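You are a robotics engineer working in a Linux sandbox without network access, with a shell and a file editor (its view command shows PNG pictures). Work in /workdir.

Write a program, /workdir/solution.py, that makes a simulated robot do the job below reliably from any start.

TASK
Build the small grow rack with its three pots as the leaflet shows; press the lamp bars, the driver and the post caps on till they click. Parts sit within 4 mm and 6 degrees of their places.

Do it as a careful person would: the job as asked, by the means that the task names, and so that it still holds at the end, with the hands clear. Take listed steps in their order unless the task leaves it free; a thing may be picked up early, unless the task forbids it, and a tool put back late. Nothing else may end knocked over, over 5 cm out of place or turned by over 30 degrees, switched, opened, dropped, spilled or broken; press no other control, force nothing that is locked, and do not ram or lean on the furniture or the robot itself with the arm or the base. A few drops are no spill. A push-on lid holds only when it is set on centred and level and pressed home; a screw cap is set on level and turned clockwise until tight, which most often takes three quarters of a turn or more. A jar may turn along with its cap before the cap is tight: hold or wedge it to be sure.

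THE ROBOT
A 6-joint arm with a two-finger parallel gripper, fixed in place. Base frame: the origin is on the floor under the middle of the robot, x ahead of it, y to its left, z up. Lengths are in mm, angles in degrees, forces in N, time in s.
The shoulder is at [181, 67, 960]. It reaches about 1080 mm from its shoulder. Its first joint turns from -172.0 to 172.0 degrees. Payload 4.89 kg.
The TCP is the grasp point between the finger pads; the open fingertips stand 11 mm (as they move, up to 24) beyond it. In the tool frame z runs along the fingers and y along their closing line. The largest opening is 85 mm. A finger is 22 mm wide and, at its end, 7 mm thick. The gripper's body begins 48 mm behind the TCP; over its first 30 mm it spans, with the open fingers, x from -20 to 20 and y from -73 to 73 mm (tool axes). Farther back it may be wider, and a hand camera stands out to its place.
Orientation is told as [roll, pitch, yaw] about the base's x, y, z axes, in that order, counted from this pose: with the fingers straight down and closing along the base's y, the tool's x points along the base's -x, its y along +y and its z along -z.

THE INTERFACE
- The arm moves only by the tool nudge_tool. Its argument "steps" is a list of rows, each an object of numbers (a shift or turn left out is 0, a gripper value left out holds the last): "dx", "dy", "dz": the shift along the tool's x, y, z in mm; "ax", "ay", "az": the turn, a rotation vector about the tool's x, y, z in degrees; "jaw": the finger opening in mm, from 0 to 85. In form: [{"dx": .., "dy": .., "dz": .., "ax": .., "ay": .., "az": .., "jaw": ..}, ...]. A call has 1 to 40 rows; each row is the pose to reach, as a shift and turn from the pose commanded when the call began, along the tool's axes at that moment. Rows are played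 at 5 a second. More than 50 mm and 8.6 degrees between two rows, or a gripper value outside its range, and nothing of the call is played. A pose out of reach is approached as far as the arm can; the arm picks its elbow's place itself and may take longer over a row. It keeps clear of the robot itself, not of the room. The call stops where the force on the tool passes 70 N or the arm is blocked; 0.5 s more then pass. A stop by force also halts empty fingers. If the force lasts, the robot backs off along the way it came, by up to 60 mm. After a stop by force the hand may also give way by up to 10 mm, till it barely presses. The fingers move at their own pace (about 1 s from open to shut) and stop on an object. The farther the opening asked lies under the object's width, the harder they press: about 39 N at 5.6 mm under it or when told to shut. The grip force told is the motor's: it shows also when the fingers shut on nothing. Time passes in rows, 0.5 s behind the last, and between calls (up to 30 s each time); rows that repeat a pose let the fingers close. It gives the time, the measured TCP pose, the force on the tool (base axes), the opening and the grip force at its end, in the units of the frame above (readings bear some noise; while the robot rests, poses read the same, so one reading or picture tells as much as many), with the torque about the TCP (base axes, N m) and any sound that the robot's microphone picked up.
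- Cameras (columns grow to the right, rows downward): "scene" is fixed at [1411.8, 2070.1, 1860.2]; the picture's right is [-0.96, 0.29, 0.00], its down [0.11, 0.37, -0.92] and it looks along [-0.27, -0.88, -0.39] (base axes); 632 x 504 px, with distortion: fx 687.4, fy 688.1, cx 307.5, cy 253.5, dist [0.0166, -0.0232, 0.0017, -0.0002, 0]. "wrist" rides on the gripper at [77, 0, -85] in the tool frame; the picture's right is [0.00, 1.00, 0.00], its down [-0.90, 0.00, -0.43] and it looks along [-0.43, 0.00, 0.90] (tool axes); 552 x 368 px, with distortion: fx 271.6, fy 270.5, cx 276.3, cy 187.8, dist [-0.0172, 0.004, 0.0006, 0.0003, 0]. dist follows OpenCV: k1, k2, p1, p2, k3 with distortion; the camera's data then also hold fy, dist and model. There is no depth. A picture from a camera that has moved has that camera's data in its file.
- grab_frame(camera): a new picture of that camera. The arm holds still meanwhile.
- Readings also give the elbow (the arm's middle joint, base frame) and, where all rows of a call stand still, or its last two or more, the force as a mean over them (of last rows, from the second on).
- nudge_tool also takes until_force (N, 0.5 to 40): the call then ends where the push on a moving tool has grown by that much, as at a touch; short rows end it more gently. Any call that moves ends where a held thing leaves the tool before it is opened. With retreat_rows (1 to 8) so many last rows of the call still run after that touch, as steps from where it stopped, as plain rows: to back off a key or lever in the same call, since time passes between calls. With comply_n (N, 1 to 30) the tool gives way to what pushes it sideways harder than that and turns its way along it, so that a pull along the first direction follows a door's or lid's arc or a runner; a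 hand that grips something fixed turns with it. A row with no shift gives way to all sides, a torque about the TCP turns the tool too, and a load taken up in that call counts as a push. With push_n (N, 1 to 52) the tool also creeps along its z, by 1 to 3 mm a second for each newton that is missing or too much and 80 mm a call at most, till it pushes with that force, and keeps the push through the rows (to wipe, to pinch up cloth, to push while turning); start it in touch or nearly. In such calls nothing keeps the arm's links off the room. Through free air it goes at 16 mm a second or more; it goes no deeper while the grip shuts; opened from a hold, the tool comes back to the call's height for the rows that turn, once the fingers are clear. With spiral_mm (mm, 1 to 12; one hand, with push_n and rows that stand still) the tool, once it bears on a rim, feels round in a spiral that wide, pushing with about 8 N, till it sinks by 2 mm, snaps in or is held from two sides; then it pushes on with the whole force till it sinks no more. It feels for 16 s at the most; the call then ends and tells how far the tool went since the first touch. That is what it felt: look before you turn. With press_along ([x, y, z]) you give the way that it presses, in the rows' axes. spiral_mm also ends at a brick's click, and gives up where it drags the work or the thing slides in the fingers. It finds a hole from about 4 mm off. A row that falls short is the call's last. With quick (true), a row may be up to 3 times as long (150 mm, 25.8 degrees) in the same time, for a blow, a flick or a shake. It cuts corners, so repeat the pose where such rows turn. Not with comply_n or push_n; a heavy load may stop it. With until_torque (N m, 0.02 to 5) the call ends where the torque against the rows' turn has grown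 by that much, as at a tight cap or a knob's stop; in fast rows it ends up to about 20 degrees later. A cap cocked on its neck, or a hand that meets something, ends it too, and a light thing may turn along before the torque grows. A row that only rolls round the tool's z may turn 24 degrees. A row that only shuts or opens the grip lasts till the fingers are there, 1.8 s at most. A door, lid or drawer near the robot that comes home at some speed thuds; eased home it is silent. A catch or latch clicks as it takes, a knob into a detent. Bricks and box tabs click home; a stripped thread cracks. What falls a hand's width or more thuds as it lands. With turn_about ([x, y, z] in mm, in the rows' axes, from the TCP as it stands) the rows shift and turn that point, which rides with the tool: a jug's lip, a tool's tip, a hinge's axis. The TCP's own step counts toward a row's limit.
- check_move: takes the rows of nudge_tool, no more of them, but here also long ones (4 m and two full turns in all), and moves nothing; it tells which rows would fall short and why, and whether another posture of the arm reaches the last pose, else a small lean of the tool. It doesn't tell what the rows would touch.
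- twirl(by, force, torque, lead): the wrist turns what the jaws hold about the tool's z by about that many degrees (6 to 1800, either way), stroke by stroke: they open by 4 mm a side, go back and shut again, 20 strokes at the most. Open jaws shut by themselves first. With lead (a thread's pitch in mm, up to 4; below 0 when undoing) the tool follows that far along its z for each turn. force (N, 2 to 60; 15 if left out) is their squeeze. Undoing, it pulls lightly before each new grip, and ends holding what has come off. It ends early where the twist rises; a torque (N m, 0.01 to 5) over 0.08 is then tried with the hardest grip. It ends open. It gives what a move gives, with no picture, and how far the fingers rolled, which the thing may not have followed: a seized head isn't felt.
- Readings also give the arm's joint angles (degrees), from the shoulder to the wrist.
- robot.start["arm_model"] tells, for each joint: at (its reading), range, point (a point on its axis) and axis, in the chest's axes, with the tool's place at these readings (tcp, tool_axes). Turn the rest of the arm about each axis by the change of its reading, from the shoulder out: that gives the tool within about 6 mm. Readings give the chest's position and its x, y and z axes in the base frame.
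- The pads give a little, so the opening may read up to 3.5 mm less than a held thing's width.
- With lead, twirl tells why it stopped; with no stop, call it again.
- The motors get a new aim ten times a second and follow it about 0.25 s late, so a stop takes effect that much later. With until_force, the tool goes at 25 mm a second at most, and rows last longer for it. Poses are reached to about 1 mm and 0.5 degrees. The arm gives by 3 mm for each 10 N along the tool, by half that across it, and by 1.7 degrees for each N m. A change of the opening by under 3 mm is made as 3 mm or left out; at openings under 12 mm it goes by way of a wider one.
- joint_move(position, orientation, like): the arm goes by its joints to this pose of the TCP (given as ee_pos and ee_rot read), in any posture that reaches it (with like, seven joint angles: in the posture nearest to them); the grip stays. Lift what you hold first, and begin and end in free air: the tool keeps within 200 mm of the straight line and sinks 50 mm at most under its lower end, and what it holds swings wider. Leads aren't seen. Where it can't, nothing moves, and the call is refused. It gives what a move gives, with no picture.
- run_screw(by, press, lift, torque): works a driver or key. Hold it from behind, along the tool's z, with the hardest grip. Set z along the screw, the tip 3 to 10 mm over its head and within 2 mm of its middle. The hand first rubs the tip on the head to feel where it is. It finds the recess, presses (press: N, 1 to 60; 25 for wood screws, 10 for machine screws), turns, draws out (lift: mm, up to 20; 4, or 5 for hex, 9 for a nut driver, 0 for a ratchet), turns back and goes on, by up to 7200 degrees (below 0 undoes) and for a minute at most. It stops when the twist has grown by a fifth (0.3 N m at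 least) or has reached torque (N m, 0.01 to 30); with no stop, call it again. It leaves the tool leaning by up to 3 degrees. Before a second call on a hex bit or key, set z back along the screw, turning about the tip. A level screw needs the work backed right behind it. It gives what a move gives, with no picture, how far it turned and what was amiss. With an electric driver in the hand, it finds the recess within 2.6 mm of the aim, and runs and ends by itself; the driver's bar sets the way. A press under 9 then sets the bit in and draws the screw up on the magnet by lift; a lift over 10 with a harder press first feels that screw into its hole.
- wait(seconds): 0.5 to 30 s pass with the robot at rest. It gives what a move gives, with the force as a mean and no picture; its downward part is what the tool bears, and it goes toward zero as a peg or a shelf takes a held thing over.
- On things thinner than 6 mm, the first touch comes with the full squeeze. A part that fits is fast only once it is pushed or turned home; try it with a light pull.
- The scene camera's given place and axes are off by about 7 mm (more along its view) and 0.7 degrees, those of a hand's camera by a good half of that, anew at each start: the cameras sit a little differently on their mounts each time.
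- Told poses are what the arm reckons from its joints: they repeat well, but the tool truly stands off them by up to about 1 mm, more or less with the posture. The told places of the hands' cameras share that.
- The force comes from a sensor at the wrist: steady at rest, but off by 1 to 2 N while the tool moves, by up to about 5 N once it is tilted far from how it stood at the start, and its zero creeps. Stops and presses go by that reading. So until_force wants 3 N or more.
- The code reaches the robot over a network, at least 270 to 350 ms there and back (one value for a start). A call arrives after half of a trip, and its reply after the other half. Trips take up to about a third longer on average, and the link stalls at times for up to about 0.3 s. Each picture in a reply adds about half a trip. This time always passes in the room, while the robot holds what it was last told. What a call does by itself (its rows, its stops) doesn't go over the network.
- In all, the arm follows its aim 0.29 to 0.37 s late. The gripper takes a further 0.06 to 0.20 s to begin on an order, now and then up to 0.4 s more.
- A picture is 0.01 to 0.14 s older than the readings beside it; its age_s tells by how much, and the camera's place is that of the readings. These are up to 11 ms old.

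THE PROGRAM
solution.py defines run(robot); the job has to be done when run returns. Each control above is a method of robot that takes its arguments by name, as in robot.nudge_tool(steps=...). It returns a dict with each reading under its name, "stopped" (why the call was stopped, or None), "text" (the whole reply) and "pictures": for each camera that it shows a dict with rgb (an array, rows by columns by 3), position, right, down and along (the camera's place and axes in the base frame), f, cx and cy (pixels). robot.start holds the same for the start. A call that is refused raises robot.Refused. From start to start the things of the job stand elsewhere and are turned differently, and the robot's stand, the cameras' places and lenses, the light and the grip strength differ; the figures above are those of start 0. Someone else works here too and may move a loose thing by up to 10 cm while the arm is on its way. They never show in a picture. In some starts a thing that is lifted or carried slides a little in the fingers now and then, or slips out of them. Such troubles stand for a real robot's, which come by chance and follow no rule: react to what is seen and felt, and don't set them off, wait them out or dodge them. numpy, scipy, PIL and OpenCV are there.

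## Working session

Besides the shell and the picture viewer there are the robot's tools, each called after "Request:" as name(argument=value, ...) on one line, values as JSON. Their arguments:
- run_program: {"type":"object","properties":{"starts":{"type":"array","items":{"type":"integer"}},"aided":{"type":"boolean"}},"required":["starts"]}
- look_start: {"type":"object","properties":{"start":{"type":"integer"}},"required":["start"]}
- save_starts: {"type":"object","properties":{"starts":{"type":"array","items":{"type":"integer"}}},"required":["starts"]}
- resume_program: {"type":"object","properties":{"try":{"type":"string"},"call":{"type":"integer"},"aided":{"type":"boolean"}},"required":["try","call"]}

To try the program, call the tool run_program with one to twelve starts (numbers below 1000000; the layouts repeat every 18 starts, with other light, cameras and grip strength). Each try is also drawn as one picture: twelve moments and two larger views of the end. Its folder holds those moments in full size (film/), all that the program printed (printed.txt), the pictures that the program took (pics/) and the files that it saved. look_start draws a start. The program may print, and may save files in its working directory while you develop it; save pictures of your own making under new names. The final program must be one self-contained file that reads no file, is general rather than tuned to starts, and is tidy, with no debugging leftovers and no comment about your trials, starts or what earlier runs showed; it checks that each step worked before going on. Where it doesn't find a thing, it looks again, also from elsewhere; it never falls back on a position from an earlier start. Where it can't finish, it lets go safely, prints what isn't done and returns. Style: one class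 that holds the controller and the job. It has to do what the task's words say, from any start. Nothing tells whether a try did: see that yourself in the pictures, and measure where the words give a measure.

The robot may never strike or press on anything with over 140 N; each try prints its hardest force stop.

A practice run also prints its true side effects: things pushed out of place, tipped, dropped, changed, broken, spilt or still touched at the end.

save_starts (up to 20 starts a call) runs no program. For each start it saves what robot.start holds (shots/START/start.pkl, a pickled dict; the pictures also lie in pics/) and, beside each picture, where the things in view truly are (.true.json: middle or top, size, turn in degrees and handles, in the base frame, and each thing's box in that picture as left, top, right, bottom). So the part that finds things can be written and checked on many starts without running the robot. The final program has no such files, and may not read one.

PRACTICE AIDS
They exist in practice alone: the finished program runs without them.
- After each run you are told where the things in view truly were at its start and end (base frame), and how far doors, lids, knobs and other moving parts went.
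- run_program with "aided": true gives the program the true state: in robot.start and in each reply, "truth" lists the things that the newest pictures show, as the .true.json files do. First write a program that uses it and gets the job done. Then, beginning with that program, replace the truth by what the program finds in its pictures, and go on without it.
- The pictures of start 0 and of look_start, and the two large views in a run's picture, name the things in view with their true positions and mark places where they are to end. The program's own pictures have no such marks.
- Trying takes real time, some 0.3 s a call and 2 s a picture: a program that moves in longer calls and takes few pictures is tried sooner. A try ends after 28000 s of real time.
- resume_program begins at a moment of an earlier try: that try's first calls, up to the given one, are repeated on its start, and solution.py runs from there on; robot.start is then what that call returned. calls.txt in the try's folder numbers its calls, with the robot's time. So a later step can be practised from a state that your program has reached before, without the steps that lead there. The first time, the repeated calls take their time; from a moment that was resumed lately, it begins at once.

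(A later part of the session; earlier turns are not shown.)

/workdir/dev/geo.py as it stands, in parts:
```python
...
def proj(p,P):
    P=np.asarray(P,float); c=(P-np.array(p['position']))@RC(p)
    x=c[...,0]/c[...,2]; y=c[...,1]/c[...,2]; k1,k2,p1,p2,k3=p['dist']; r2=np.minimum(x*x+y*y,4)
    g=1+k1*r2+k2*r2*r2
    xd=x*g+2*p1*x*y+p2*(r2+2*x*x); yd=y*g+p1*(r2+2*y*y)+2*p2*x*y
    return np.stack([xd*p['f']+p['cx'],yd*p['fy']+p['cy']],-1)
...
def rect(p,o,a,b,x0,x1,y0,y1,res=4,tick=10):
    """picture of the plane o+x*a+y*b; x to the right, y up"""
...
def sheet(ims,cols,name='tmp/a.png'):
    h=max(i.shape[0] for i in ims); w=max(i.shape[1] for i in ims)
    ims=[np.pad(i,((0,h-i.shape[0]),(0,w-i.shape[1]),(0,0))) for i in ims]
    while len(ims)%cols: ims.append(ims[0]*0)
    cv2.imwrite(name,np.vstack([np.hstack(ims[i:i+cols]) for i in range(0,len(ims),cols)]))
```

View /workdir/tmp/a.png

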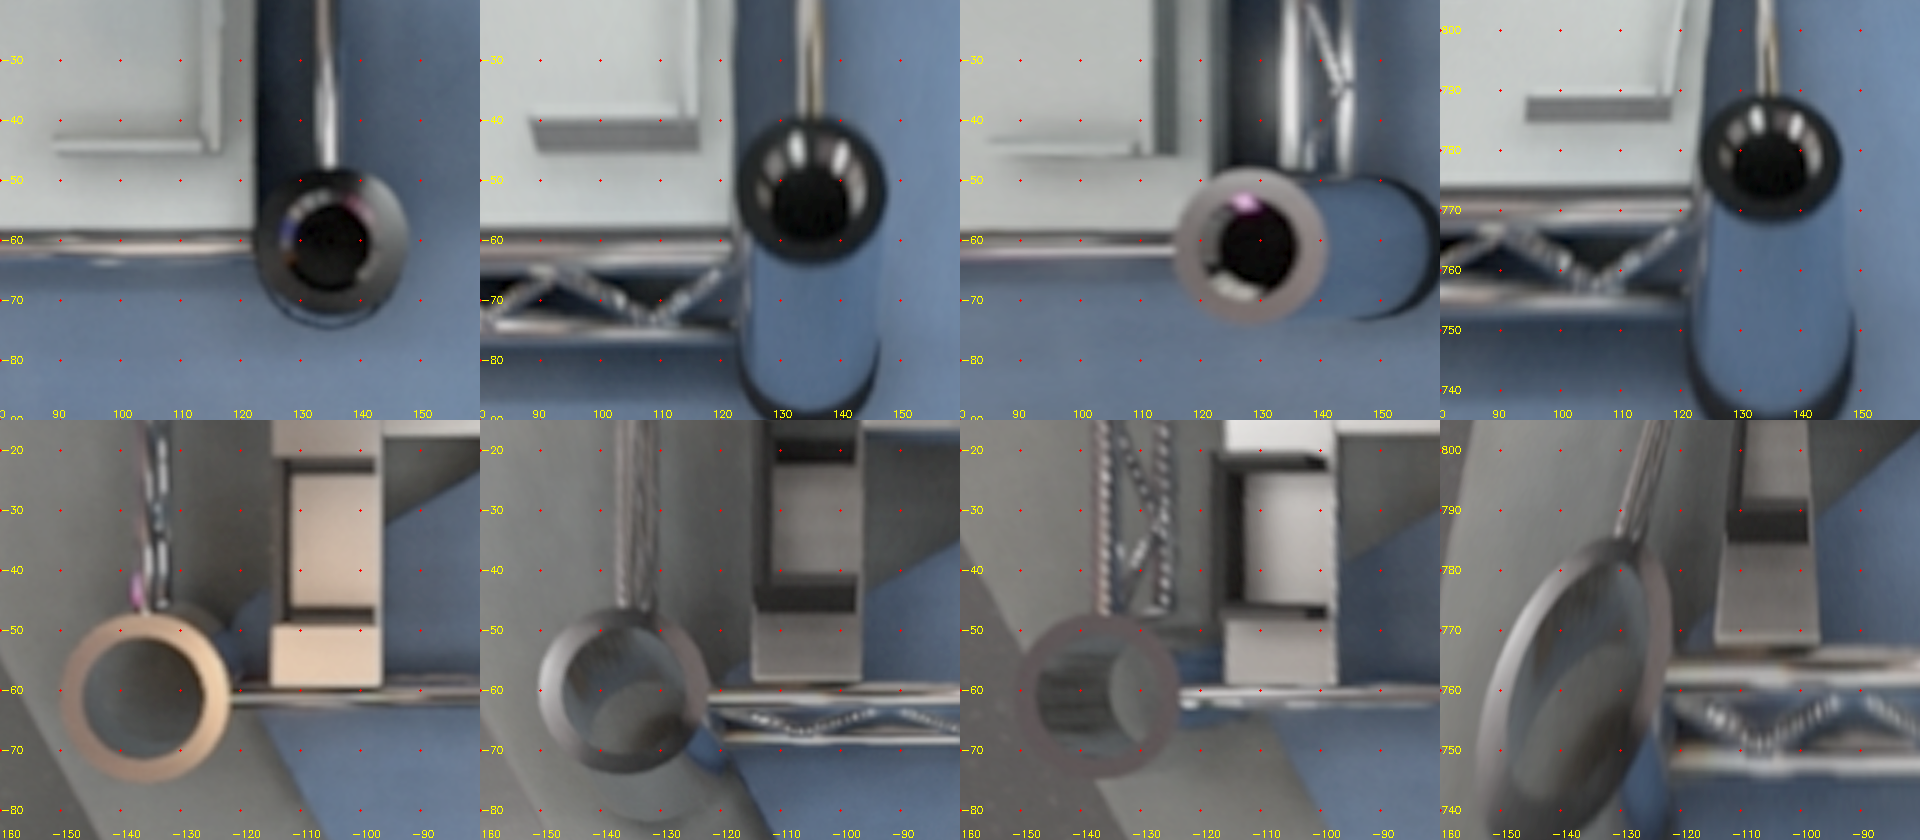

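```bash
cd /workdir
python3 -c "
import sys; sys.path.insert(0,'dev')
from geo import *
def samp(p,P):
    q=proj(p,P).round().astype(int)
    if not(2<q[0]<549 and 2<q[1]<365) or (q[1]>225 and abs(q[0]-276)>70): return None
    return np.median(p['rgb'][q[1]-2:q[1]+3,q[0]-2:q[0]+3].reshape(-1,3),0)
for s in range(18):
    sh=pickle.load(open(f'data/s{s}.pkl','rb')); o=sh[4]['o']
    out=[]
    for u,v,z in ((-30,-70,748),(-215,130,772)):
        c=[samp(x['pic'],o+u*U+v*V+z*Z) for x in sh[4:]]; c=np.array([k for k in c if k is not None])
        out.append(f'{np.median(c,0).astype(int)} G {c[:,1].min():.0f}-{c[:,1].max():.0f}')
    print(s,*out)
"
```

```text
0 [121 167 220] G 146-177 [231 255 254] G 237-255
1 [ 94 120 158] G 111-123 [214 224 229] G 182-240
2 [ 99 127 166] G 118-130 [220 229 232] G 179-246
3 [ 87 113 149] G 101-135 [206 220 222] G 183-223
4 [112 128 157] G 120-136 [234 222 212] G 203-249
5 [ 85 107 136] G 97-115 [197 204 203] G 170-218
6 [ 90 114 146] G 109-117 [192 199 196] G 175-209
7 [113 144 189] G 136-155 [255 255 255] G 239-255
8 [122 146 182] G 136-159 [232 232 229] G 211-255
9 [ 94 125 164] G 119-153 [205 223 226] G 207-243
10 [ 91 102 130] G 96-131 [235 237 236] G 225-254
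11 [109 135 171] G 132-138 [237 244 241] G 219-255
12 [ 92 114 146] G 108-131 [210 217 216] G 177-224
13 [ 72  90 116] G 86-105 [211 218 218] G 79-228
14 [ 86 108 142] G 102-120 [206 213 214] G 155-230
15 [100 125 156] G 115-139 [217 226 221] G 202-255
16 [ 91 115 147] G 100-123 [204 211 207] G 191-232
17 [ 98 125 160] G 102-140 [221 231 232] G 184-244
```

```bash
cd /workdir; python3 -c "
import sys; sys.path.insert(0,'dev')
from geo import *
H=[];
for s in range(18):
    sh=pickle.load(open(f'data/s{s}.pkl','rb'))
    a=np.concatenate([x['pic']['rgb'][:225].reshape(-1,3) for x in sh[4:9]])
    h=cv2.cvtColor(a[None].astype(np.float32)/255,cv2.COLOR_RGB2HSV)[0]
    m=(h[:,0]>200)&(h[:,0]<230)&(h[:,1]>.2)&(h[:,1]<.6)&(h[:,2]>.3)
    g=np.array([95,122,160])/np.median(a[m],0); print(s,g.round(2),end='; ')
    a=np.concatenate([cv2.blur(x['pic']['rgb'],(2,2))[:225].reshape(-1,3) for x in sh[4:]])
    H.append(cv2.cvtColor((a[None]*g).astype(np.float32)/255,cv2.COLOR_RGB2HSV)[0])
H=np.concatenate(H); ims=[]
for lo,hi in ((.08,.25),(.25,1.3)):
    k=(H[:,2]>lo)&(H[:,2]<hi)
    h=np.histogram2d(H[k,1],H[k,0],bins=(100,360),range=((0,1),(0,360)))[0]; im=(np.log1p(h)/10).clip(0,1)
    im=cv2.applyColorMap(cv2.resize((im*255).astype(np.uint8),(1080,250),interpolation=0),cv2.COLORMAP_TURBO)
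    for x in range(0,360,20): cv2.putText(im,str(x),(x*3,10),0,.35,(255,255,255)); cv2.line(im,(x*3,0),(x*3,250),(90,90,90))
    for y in range(1,10): cv2.line(im,(0,y*25),(1080,y*25),(90,90,90)); cv2.putText(im,str(y/10),(0,y*25),0,.35,(255,255,255))
    ims.append(im)
sheet(ims,1)
"
```

```text
0 [0.79 0.73 0.74]; 1 [1.02 1.04 1.05]; 2 [0.96 0.98 0.99]; 3 [1.13 1.13 1.15]; 4 [0.83 0.95 1.03]; 5 [1.13 1.17 1.21]; 6 [1.12 1.15 1.19]; 7 [0.85 0.87 0.88]; 8 [0.86 0.91 0.97]; 9 [0.93 0.92 0.95]; 10 [0.77 0.81 0.85]; 11 [0.86 0.9  0.95]; 12 [1.03 1.08 1.12]; 13 [1.12 1.16 1.19]; 14 [1.14 1.18 1.2 ]; 15 [0.96 0.98 1.05]; 16 [1.02 1.05 1.1 ]; 17 [0.98 0.99 1.03]; 
```

View /workdir/tmp/a.png

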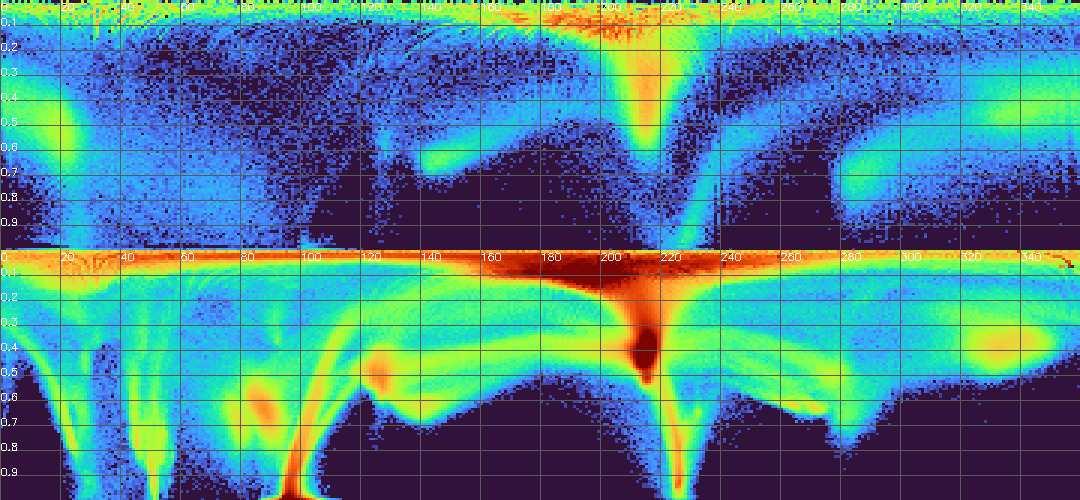

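```bash
cd /workdir
mkdir -p src; cat > src/a_head.py <<'E'
"""Builds the small grow rack: tray, pots, posts, collars, lamp frame, lamp bars, driver and caps.

Poses are 4 x 4 matrices in mm. A part's frame has its origin under its middle, x along its length
and z up. The rack's frame lies on the mat under the base shelf, x to the right as the robot sees it
and y away from the robot.
"""
from types import SimpleNamespace

import cv2
import numpy as np
from scipy.optimize import least_squares
from scipy.spatial.transform import Rotation

X, Y, Z = np.eye(3)


def shift(x=0.0, y=0.0, z=0.0):
    pose = np.eye(4)
    pose[:3, 3] = x, y, z
    return pose


def turn(axis, degrees=1.0):
    pose = np.eye(4)
    pose[:3, :3] = Rotation.from_rotvec(np.asarray(axis, float) * degrees, degrees=True).as_matrix()
    return pose


def inverse(pose):
    return np.linalg.inv(pose)


def apply(pose, points):
    return np.asarray(points, float) @ pose[:3, :3].T + pose[:3, 3]


def rotation_vector(pose):
    return Rotation.from_matrix(pose[:3, :3]).as_rotvec(degrees=True)


def heading(vector):
    return np.degrees(np.arctan2(vector[1], vector[0]))


def angle(a, b):
    return np.degrees(np.arctan2(np.linalg.norm(np.cross(a, b)), np.dot(a, b)))


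def ramp(value, low, high):
    return np.clip((value - low) / (high - low), 0, 1)


def box(x0, x1, y0, y1, z0, z1):
    return np.array([(x, y, z) for x in (x0, x1) for y in (y0, y1) for z in (z0, z1)], float)


def rounded(half_x, half_y, radius, z):
    """Points round a level rectangle with rounded corners, anticlockwise."""
    a = np.radians(np.arange(7.5, 360, 15))
    c, s = np.cos(a), np.sin(a)
    return np.c_[radius * c + np.sign(c) * (half_x - radius), radius * s + np.sign(s) * (half_y - radius),
                 np.full(len(a), float(z))]


def lathe(*profile):
    """Points on a round body, from (radius, height) pairs."""
    return np.vstack([rounded(r, r, r, z) for r, z in profile])


def edge(start, end, count, sign=0):
    """Samples of a straight edge as rows of point, direction and sign (1: its left side is the brighter)."""
    start, end = np.array(start, float), np.array(end, float)
    along = (np.arange(count)[:, None] + 0.5) / count
    direction = (end - start) / np.linalg.norm(end - start)
    return np.c_[start + along * (end - start), np.tile([*direction, sign], (count, 1))]


def circle(x, y, z, radius, sign=0, count=12):
    a = np.linspace(0, 2 * np.pi, count, endpoint=False)
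    c, s, one = np.cos(a), np.sin(a), np.ones(count)
    return np.c_[x + radius * c, y + radius * s, z * one, -s, c, 0 * one, sign * one]


def tip_length(opening):
    """How far the fingertips stand beyond the TCP."""
    return 11 + 0.93 * (np.sqrt(57.15 ** 2 - (opening / 2 - 4.9) ** 2) - 43)


def finger_solids(opening):
    """Convex pieces of both fingers in the tool's frame."""
    tip, half = tip_length(opening), opening / 2
    pieces = [box(-11, 11, half, half + 7.5, tip - 38, tip),
              np.vstack([box(-11, 11, half + 7, half + 8, tip - 38, tip - 16),
                         box(-14, 14, half + 2, half + 31, tip - 56, tip - 44)]),
              np.vstack([box(-20, 20, half + 1, half + 15, tip - 50, tip - 40), box(-20, 20, 5, 20, -85, -70)]),
              np.vstack([box(-14, 14, half + 18, half + 31, tip - 56, tip - 44), box(-14, 14, 30, 66, -90, -62)])]
    return pieces + [piece * [1, -1, 1] for piece in pieces]

E
cat > src/c_vision.py <<'E'
    # ---------------------------------------------------------------- pictures

    def make_view(self, picture, opening):
        """An undistorted wrist picture with its camera and a mask of what the fingers leave free."""
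        lens = np.array([[picture["f"], 0, picture["cx"]], [0, picture.get("fy", picture["f"]), picture["cy"]],
                         [0, 0, 1]])
        size = picture["rgb"].shape[1::-1]
        maps = cv2.initUndistortRectifyMap(lens, np.array(picture.get("dist", [0] * 5), float), None, lens, size,
                                           cv2.CV_32FC1)
        rgb = cv2.remap(picture["rgb"].astype(np.float32), *maps, cv2.INTER_CUBIC, borderMode=cv2.BORDER_REPLICATE)
        told = shift(*picture["position"])
        told[:3, :3] = Rotation.from_matrix(np.c_[picture["right"], picture["down"], picture["along"]]).as_matrix()
        view = SimpleNamespace(raw=cv2.GaussianBlur(rgb, (0, 0), 0.6), lens=lens, size=size, told=told,
                               tool=told @ inverse(self.mount), opening=opening)
        self.develop(view)
        return view

    def develop(self, view):
        """Applies the present white balance and camera calibration to a view."""
        view.pose = view.told @ self.mount_error
        view.rgb = np.maximum(view.raw * self.gain, 0).astype(np.float32)
        view.hsv = cv2.cvtColor(view.rgb, cv2.COLOR_RGB2HSV)
        view.colours = {}
        fingers = self.paint(view, view.tool, finger_solids(view.opening))
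        view.free = 1 - cv2.dilate(fingers, np.ones((self.finger_margin,) * 2, np.uint8)).astype(np.float32)

    @staticmethod
    def project(view, points, camera=None):
        local = apply(inverse(view.pose if camera is None else camera), points)
        return (local[..., :2] / np.maximum(local[..., 2:], 5.0)) * view.lens[[0, 1], [0, 1]] + view.lens[:2, 2]

    @staticmethod
    def drop(view, pixels, z):
        """Where the rays of these pixels meet the level plane at height z."""
        flat = (np.asarray(pixels, float) - view.lens[:2, 2]) / view.lens[[0, 1], [0, 1]]
        rays = np.concatenate([flat, np.ones_like(flat[..., :1])], -1) @ view.pose[:3, :3].T
        return view.pose[:3, 3] + rays * (z - view.pose[2, 3]) / np.minimum(rays[..., 2:], -1e-3)

    @staticmethod
    def sample(image, pixels):
        pixels = np.asarray(pixels, np.float32)
        return cv2.remap(image, pixels[..., 0], pixels[..., 1], cv2.INTER_LINEAR)

    def paint(self, view, pose, solids):
        """The silhouette of convex solids."""
        mask = np.zeros(view.size[::-1], np.uint8)
        for solid in solids:
            pixels = np.clip(self.project(view, apply(pose, solid)), -4000, 4000)
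            cv2.fillConvexPoly(mask, cv2.convexHull(np.round(pixels * 8).astype(np.int32)), 1, shift=3)
        return mask

    @staticmethod
    def colour(view, name):
        """How well each pixel fits a colour, from 0 to 1."""
        if name not in view.colours:
            fit = np.ones(view.size[::-1], np.float32)
            for channel, limits in zip(cv2.split(view.hsv), COLOURS[name]):
                if limits:
                    fit *= ramp(channel, *limits[:2]) * ramp(channel, *limits[:1:-1])
            view.colours[name] = fit
        return view.colours[name]

    # ---------------------------------------------------------------- fitting shapes to pictures

    def outline(self, view, pose, shape):
        """Points on a shape's edges in its own frame, their normals in the picture, and their signs.

        The sign 2 marks the silhouette of the shape's colour; its normals point outwards.
        """
        pixels = [self.project(view, apply(pose, solid)).astype(np.float32) for solid in shape.solids]
        hulls = [cv2.convexHull(p, returnPoints=False)[:, 0] for p in pixels]
        rows = []
        for i, (solid, p, a) in enumerate(zip(shape.solids, pixels, hulls)):
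            b = np.roll(a, -1)
            sides = p[b] - p[a]
            lengths = np.linalg.norm(sides, axis=1) + 1e-6
            ends = np.cumsum(lengths)
            count = int(np.clip(ends[-1] / 4, 6, 120))
            along = (np.arange(count) + 0.5) * ends[-1] / count
            k = np.searchsorted(ends, along)
            rest = ((ends[k] - along) / lengths[k])[:, None]
            points = solid[a[k]] * rest + solid[b[k]] * (1 - rest)
            normals = sides[k, ::-1] * [1, -1] / lengths[k, None]
            outside = self.project(view, apply(pose, points)) + normals
            keep = np.ones(count, bool)
            for j, other in enumerate(pixels):
                if j != i and (other.min(0) < p.max(0) + 2).all() and (other.max(0) > p.min(0) - 2).all():
                    keep &= [cv2.pointPolygonTest(other[hulls[j]], tuple(q), False) < 0 for q in outside]
            rows.append(np.c_[points, normals, np.full(count, 2)][keep])
        if len(shape.edges):
            points = shape.edges[:, :3]
            step = (self.project(view, apply(pose, points + shape.edges[:, 3:6]))
                    - self.project(view, apply(pose, points)))
            normals = step[:, ::-1] * [-1, 1] / (np.linalg.norm(step, axis=1, keepdims=True) + 1e-6)
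            rows.append(np.c_[points, normals, shape.edges[:, 6]])
        rows = np.vstack(rows)
        return rows[:, :3], rows[:, 3:5], rows[:, 5]

    def match_edges(self, view, pose, shape, reach):
        """Seeks each visible edge point along its normal: points, normals, pixels found and weights."""
        points, normals, signs = self.outline(view, pose, shape)
        pixels = self.project(view, apply(pose, points))
        seen = self.sample(view.free, pixels[:, None] + normals[:, None] * [[-2], [2]]).min(1) > 0.9
        points, normals, signs, pixels = points[seen], normals[seen], signs[seen, None], pixels[seen]
        if not seen.any():
            return points, normals, pixels, np.zeros(0)
        steps = np.arange(-reach - 2, reach + 2.1, 0.5)
        lines = pixels[:, None] + normals[:, None] * steps[:, None]
        rgb = self.sample(view.rgb, lines)
        change = rgb[:, 3:-5] - rgb[:, 5:-3]
        slope = np.linalg.norm(change, axis=2)
        fit = self.sample(self.colour(view, shape.colour), lines)
        kind = np.where(signs == 2, np.clip(fit[:, :-8] - fit[:, 8:], 0, 1), signs * change.sum(2) >= 0)
        peak = np.pad((slope[:, 1:-1] >= slope[:, :-2]) & (slope[:, 1:-1] >= slope[:, 2:]), ((0, 0), (1, 1)))
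        strength = kind * peak * ramp(slope, 3, 30) ** 0.5 * (self.sample(view.free, lines)[:, 4:-4] > 0.9)
        best = np.argmax(strength * slope ** 0.3 / (1 + (steps[4:-4] / reach) ** 2), 1).clip(1, slope.shape[1] - 2)
        rows = np.arange(len(best))
        before, at, after = (slope[rows, best + k] for k in (-1, 0, 1))
        offset = steps[4 + best] + np.clip(0.25 * (after - before) / (2 * at - before - after + 1e-6), -0.5, 0.5)
        return points, normals, pixels + normals * offset[:, None], strength[rows, best]

    def adjust(self, views, shape, model, spread, reaches):
        """Fits the numbers of a model to the edges in the views; gives them and the share of edges met.

        model(numbers, view) gives the shape's pose and the camera's; spread is each number's prior deviation.
        """
        spread = np.array(spread, float)
        numbers = np.zeros(len(spread))

        def misses(values, found):
            out = []
            for view, (points, normals, pixels, _) in zip(views, found):
                pose, camera = model(values * spread, view)
                out.append(np.sum((self.project(view, apply(pose, points), camera) - pixels) * normals, 1))
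            return np.concatenate(out)

        for reach in reaches:
            found = []
            for view in views:
                pose, camera = model(numbers * spread, view)
                found.append(self.match_edges(view, view.pose @ inverse(camera) @ pose, shape, reach))
            strength = np.concatenate([f[3] for f in found])
            if strength.sum() < 3:
                return numbers * spread, 0.0
            miss = misses(numbers, found)
            slopes = np.array([misses(numbers + step, found) - miss for step in np.eye(len(spread)) * 0.01]).T * 100
            change = np.zeros(len(spread))
            for scale in np.geomspace(reach, max(0.5, reach / 5), 6):
                weight = strength / (1 + ((miss + slopes @ change) / scale) ** 2) / max(1.0, scale)
                change = -np.linalg.solve(slopes.T @ (slopes * weight[:, None]) + np.eye(len(spread)),
                                          slopes.T @ (weight * miss) + numbers)
            numbers += change
        met = ramp(strength, 0.1, 0.5) * ramp(abs(miss + slopes @ change), 2.0, 0.7)
        return numbers * spread, met.mean()

    def fit(self, views, shape, pose, spread, reaches=(10, 6, 4, 3, 3), axes=None):
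        """Refines a pose; spread is for the shifts along and the turns about the axes (the world's by default)."""
        pivot = np.eye(4) if axes is None else axes.copy()
        pivot[:3, 3] = apply(pose, shape.middle)
        rest = inverse(pivot) @ pose

        def moved(numbers):
            return pivot @ shift(*numbers[:3]) @ turn(numbers[3:]) @ rest

        numbers, met = self.adjust(views, shape, lambda n, view: (moved(n), view.pose), spread, reaches)
        return moved(numbers), met

E
cat > dev/meas.py <<'E'
import sys; sys.path.insert(0,'dev')
import pickle
src=open('src/a_head.py').read()+'''
COLOURS={'tray':((88,93,108,116),(.55,.75,2,3),(30,50,999,1000)),
'cap':((108,116,148,165),(.25,.38,.8,.9),(25,45,999,1000)),
'driver':((36,41,59,66),(.4,.58,2,3),(60,90,999,1000)),
'kale':((8,14,34,40),(.45,.6,2,3),(55,75,999,1000)),
'shiso':((255,268,296,310),(.3,.42,2,3),(25,40,999,1000)),
'radish':((216,220,240,250),(.55,.68,2,3),(25,40,999,1000)),
'black':(None,(-2,-1,.35,.6),(-2,-1,55,85)),
'white':(None,(-2,-1,.12,.25),(135,175,999,1000))}
class V_:
'''+open('src/c_vision.py').read()
exec(src)
import geo
r=V_(); r.mount_error=np.eye(4); r.gain=np.array([1.12,1.15,1.19]); r.finger_margin=5
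r.mount=shift(77,0,-85); r.mount[:3,:3]=Rotation.from_matrix(np.array([[0,1,0],[-.903,0,-.4297],[-.4297,0,.903]]).T).as_matrix()
C=pickle.load(open('data/cal6.pkl','rb'))
err=shift(3.33,-.02,-7.49)@turn([.21,-.15,-.27]); r.mount=r.mount@err
views=[r.make_view(p,85) for p in C]
def S(colour,solids,edges=()): return SimpleNamespace(colour=colour,solids=solids,edges=np.vstack(edges) if len(edges) else (),middle=np.zeros(3))
def measure(name,vs,make,d0,T,spread=(5,5,.01,.01,.01,5),sd=3):
    """pose and shape numbers together"""
    d=np.array(d0,float); vs=[views[i] for i in vs]
    for it in range(6):
        T,met=r.fit(vs,make(d),T,spread,(8,5,3) if it==0 else (3,))
        def cost(dd):
            o=[]
            for v in vs:
                p,n,q,w=r.match_edges(v,T,make(dd),3); m=np.sum((r.project(v,apply(T,p))-q)*n,1); o.append(np.c_[w,m])
            o=np.vstack(o); return -np.mean(o[:,0]/(1+(o[:,1]/.7)**2))
        for k in range(len(d)):
            c=[(cost(d+np.eye(len(d))[k]*s),s) for s in np.array([-2,-1,-.5,0,.5,1,2])*(1,.7,.5,.3,.2,.15)[it]]
            d[k]+=min(c)[1]
    print(name,'dims',d.round(1),'pos',T[:3,3].round(1),'yaw',round(heading(T[:3,0]),1),'met',round(met,2))
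    return T,make(d)
def draw(v,T,sh,sc=3,pad=15):
    p,n,s=r.outline(v,T,sh); q=r.project(v,apply(T,p)); a=np.maximum(q.min(0).astype(int)-pad,0); b=np.minimum(q.max(0).astype(int)+pad,v.size)
    im=cv2.resize(v.rgb.clip(0,255).astype(np.uint8)[a[1]:b[1],a[0]:b[0],::-1],None,fx=sc,fy=sc,interpolation=cv2.INTER_CUBIC)
    for x in (q-a+.5)*sc: cv2.circle(im,(int(x[0]),int(x[1])),1,(0,0,255),-1)
    return im
def near(P,dmax=330):
    out=[]
    for i,v in enumerate(views):
        q=r.project(v,np.array(P,float))
        if 30<q[0]<520 and 25<q[1]<340 and v.free[int(q[1]),int(q[0])] and np.linalg.norm(v.pose[:3,3]-P)<dmax: out.append(i)
    return out
at=lambda x,y,z,yaw: shift(x,y,z)@turn(Z,yaw)
E
cat > dev/m1.py <<'E'
exec(open('dev/meas.py').read())
ims=[]
def go(name,P,yaw,make,d0,dmax=330,**k):
    vs=near(np.array(P)+[0,0,10],dmax); print(vs); T,sh=measure(name,vs,make,d0,at(*P,yaw),**k)
    vs.sort(key=lambda i:np.linalg.norm(views[i].pose[:3,3]-P)); ims.append(draw(views[vs[0]],T,sh,3 if name not in('tray','bar') else 1.3)[:330,:450]); return T
go('cap',(366,-355,748),0,lambda d:S('cap',[lathe((d[0],0),(d[0],d[1]-1.5),(d[0]-1.5,d[1]))]),(10,17))
go('collar',(311,-325,748),0,lambda d:S('black',[lathe((d[0],0),(d[0],d[1])),lathe((d[2],d[1]),(d[3],d[4]))]),(13.5,3,11.5,9.7,21))
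go('driver',(481,-537,748),-45,lambda d:S('driver',[np.vstack([rounded(d[0],d[1],2,0),rounded(d[0],d[1],2,d[2]-1),rounded(d[0]-1,d[1]-1,2,d[2])])]),(30,15,28))
go('tray',(263,-628,748),-47,lambda d:S('tray',[np.vstack([rounded(d[0],d[1],5,0),rounded(d[2],d[3],5,d[4])])]),(111,41,112.5,42.5,20),400)
pot=lambda c:(lambda d:S(c,[np.vstack([rounded(d[0],d[0],4,0),rounded(d[1],d[1],4,d[2])])]))
go('shiso',(248,-397,748),-65,pot('shiso'),(21,26,42))
go('radish',(327,-472,748),-41,pot('radish'),(21,26,42))
go('kale',(376,-600,748),-151,pot('kale'),(21,26,42))
go('bar',(488,-247,755),45,lambda d:S('white',[np.vstack([rounded(d[0],d[1],1.5,0),rounded(d[0],d[1],1.5,d[2])])]),(110,10,14))
geo.sheet(ims,4)
E
time python3 dev/m1.py
```

```text
[3, 4, 5, 16, 19, 20, 36, 38, 42, 43]
cap dims [ 9.6 17.6] pos [ 366.9 -355.3  748. ] yaw 0.1 met 0.88
[5, 19, 20, 38, 42, 43]
collar dims [13.5  3.6 11.5  9.2 20.5] pos [ 311.6 -325.6  748. ] yaw 6.0 met 0.86
[4, 23, 41]
driver dims [29.4 15.  28. ] pos [ 482.1 -538.1  748. ] yaw -44.9 met 0.86
[21, 22, 32, 40, 41, 43]
tray dims [110.6  40.1 112.4  42.5  20.4] pos [ 263.5 -628.2  748. ] yaw -47.3 met 0.87
[19, 20, 42, 43]
shiso dims [19.2 26.4 42. ] pos [ 248.7 -397.1  748. ] yaw -65.2 met 0.41
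[3, 4, 40, 41, 42, 43]
radish dims [20.  26.1 42.7] pos [ 326.9 -472.9  748. ] yaw -42.4 met 0.54
[4, 21, 22, 23, 41]
kale dims [19.5 26.2 42. ] pos [ 376.6 -599.7  748. ] yaw -151.5 met 0.27
[3, 5, 16, 20, 35, 36, 38, 39]
bar dims [110.    9.8  16. ] pos [ 488.8 -247.4  755. ] yaw 45.0 met 0.72
real	0m4.473s
user	0m4.260s
sys	0m0.445s
```

View /workdir/tmp/a.png

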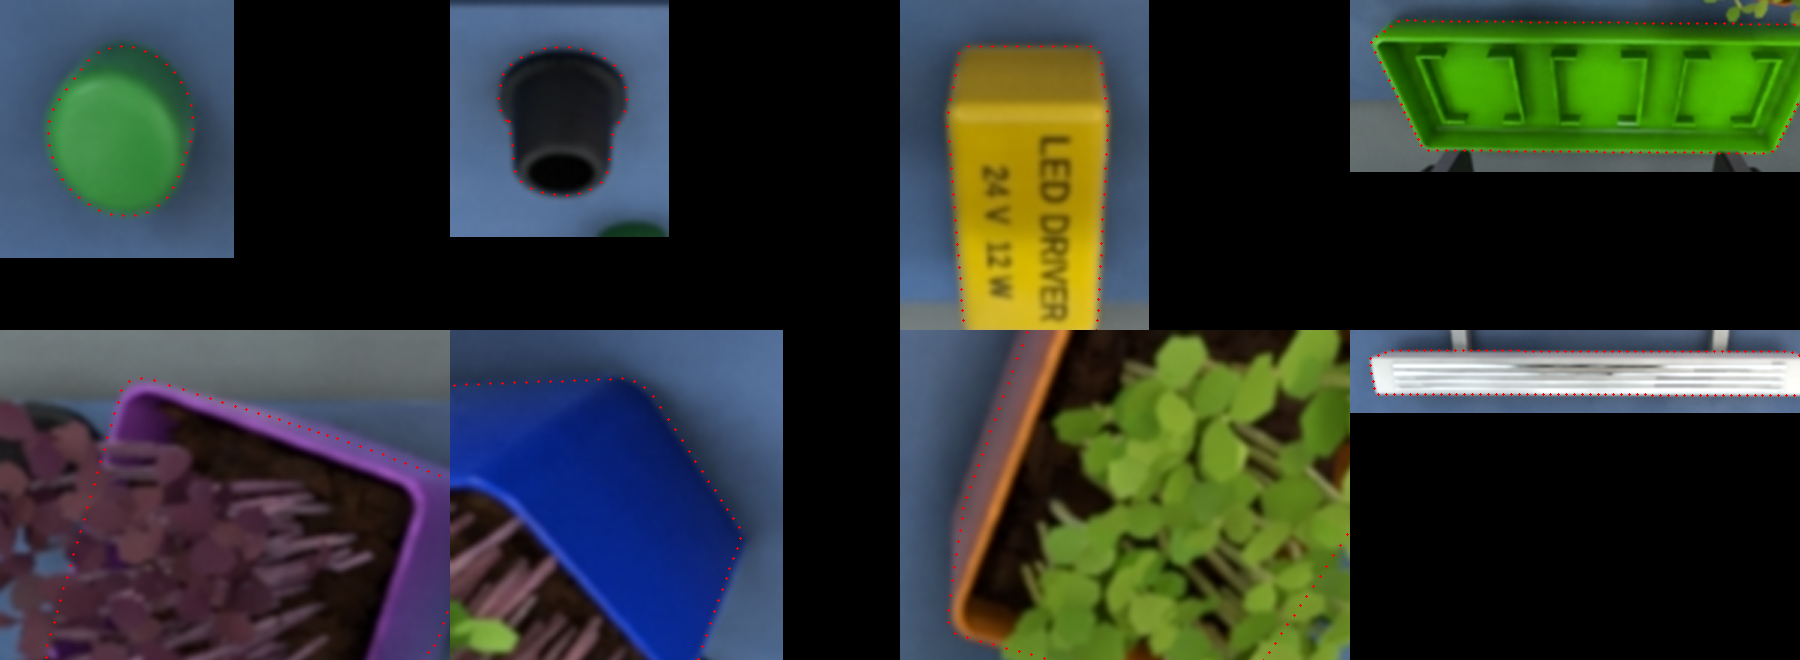

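```bash
cd /workdir; cat > dev/m2.py <<'E'
exec(open('dev/meas.py').read())
def base(d):
    hx,hy,z,sx,sy,sz,ro,hz,hr=d
    c=[(hx,-hy,z),(hx,hy,z),(-hx,hy,z),(-hx,-hy,z)]
    E=[edge(np.array(c[i])*.9+np.array(c[(i+1)%4])*.1,np.array(c[i])*.1+np.array(c[(i+1)%4])*.9,20,1) for i in range(4)]
    for x in(-sx,sx):
        for y in(-sy,sy): E+=[circle(x,y,sz,ro),circle(x,y,hz,hr,-1)]
    return S('black',[],E)
o=np.array([640.,-95,748]); B=o-215*geo.U+130*geo.V
TB,sh=measure('base',[0,1,2,3,4,5,16,23,33,34,35,36],base,(122.5,58.5,24,135,62,32,12,29,6.7),at(*B,-135))
def frame(d):
    z,w,x0,x1,sy,rz,ro,ri,sx,syy,h,dx,dy,dl,bx,by,bw,bl=d; t=2.5
    E=[edge((s*36,k*w,z),(s*92,k*w,z),10) for s in(-1,1) for k in(-1,1)]+[edge((s*x0,k*22,z),(s*x0,k*56,z),6) for s in(-1,1) for k in(-1,1)]+[edge((s*x1,-18,z),(s*x1,18,z),6) for s in(-1,1)]
    E+=[edge((s*(x0+2),k*sy,z),(s*(x1-2),k*sy,z),3) for s in(-1,1) for k in(-1,1)]
    for x in(-sx,sx):
        for y in(-syy,syy): E+=[circle(x,y,rz,ro),circle(x,y,rz,ri)]
    so=[]
    for s in(-1,1):
        so+=[box(dx,dx+t,-dy-t,dy+t,z,h)*[s,1,1]]+[box(dl,dx+t,dy,dy+t,z,h)*[s,k,1] for k in(-1,1)]
        for k in(-1,1): so+=[b*[s,k,1] for b in(box(bx,bx+t,by-bw-t,by+bw+t,z,h),box(bl,bx+t,by+bw,by+bw+t,z,h),box(bl,bx+t,by-bw-t,by-bw,z,h))]
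    return S('black',so,E)
TF,sh=measure('frame',[6,7,8,9,10,11,12],frame,(18,19,96,114,59,18,14,10.2,135,62,25,31,16,16,111,35,11,97),at(816,23,748,-74))
ims=[draw(views[7],TF,sh,1.5)]
a,b,o=TB[:3,0],TB[:3,1],TB[:3,3]
TT=at(263.5,-628.2,748,-47.3)
ims+=[geo.rect(C[21],TT[:3,3]+7*Z,TT[:3,0],TT[:3,1],-40,120,-50,50,4)]
ims+=[geo.rect(C[31],o+22*Z,a,b,-260,-30,-230,-80,2.7)]
geo.sheet(ims,3); top=cv2.imread('tmp/a.png')
ims=[geo.rect(C[i],o+y*b,a,Z,-240,-190,-10,190,3.5) for i,y in((13,-130),(14,-130))]+[geo.rect(C[i],o-215*a,-b,Z,-90,160,-10,190,3.5) for i in(1,)]
bot=np.hstack(ims); geo.sheet([top,bot],1)
E
time python3 dev/m2.py
```

```text
base dims [122.4  59.   24.5 135.2  62.2  32.8  11.8  30.7   6.4] pos [ 580.6 -339.2  748. ] yaw -134.9 met 0.94
frame dims [ 18.8  18.5  95.9 114.1  60.   18.8  13.8  10.1 135.1  62.1  25.   30.8
  15.8  15.2 110.7  36.   10.8  97.2] pos [816.6  23.6 748. ] yaw -74.1 met 0.79
real	0m41.815s
user	0m41.679s
sys	0m0.432s
```

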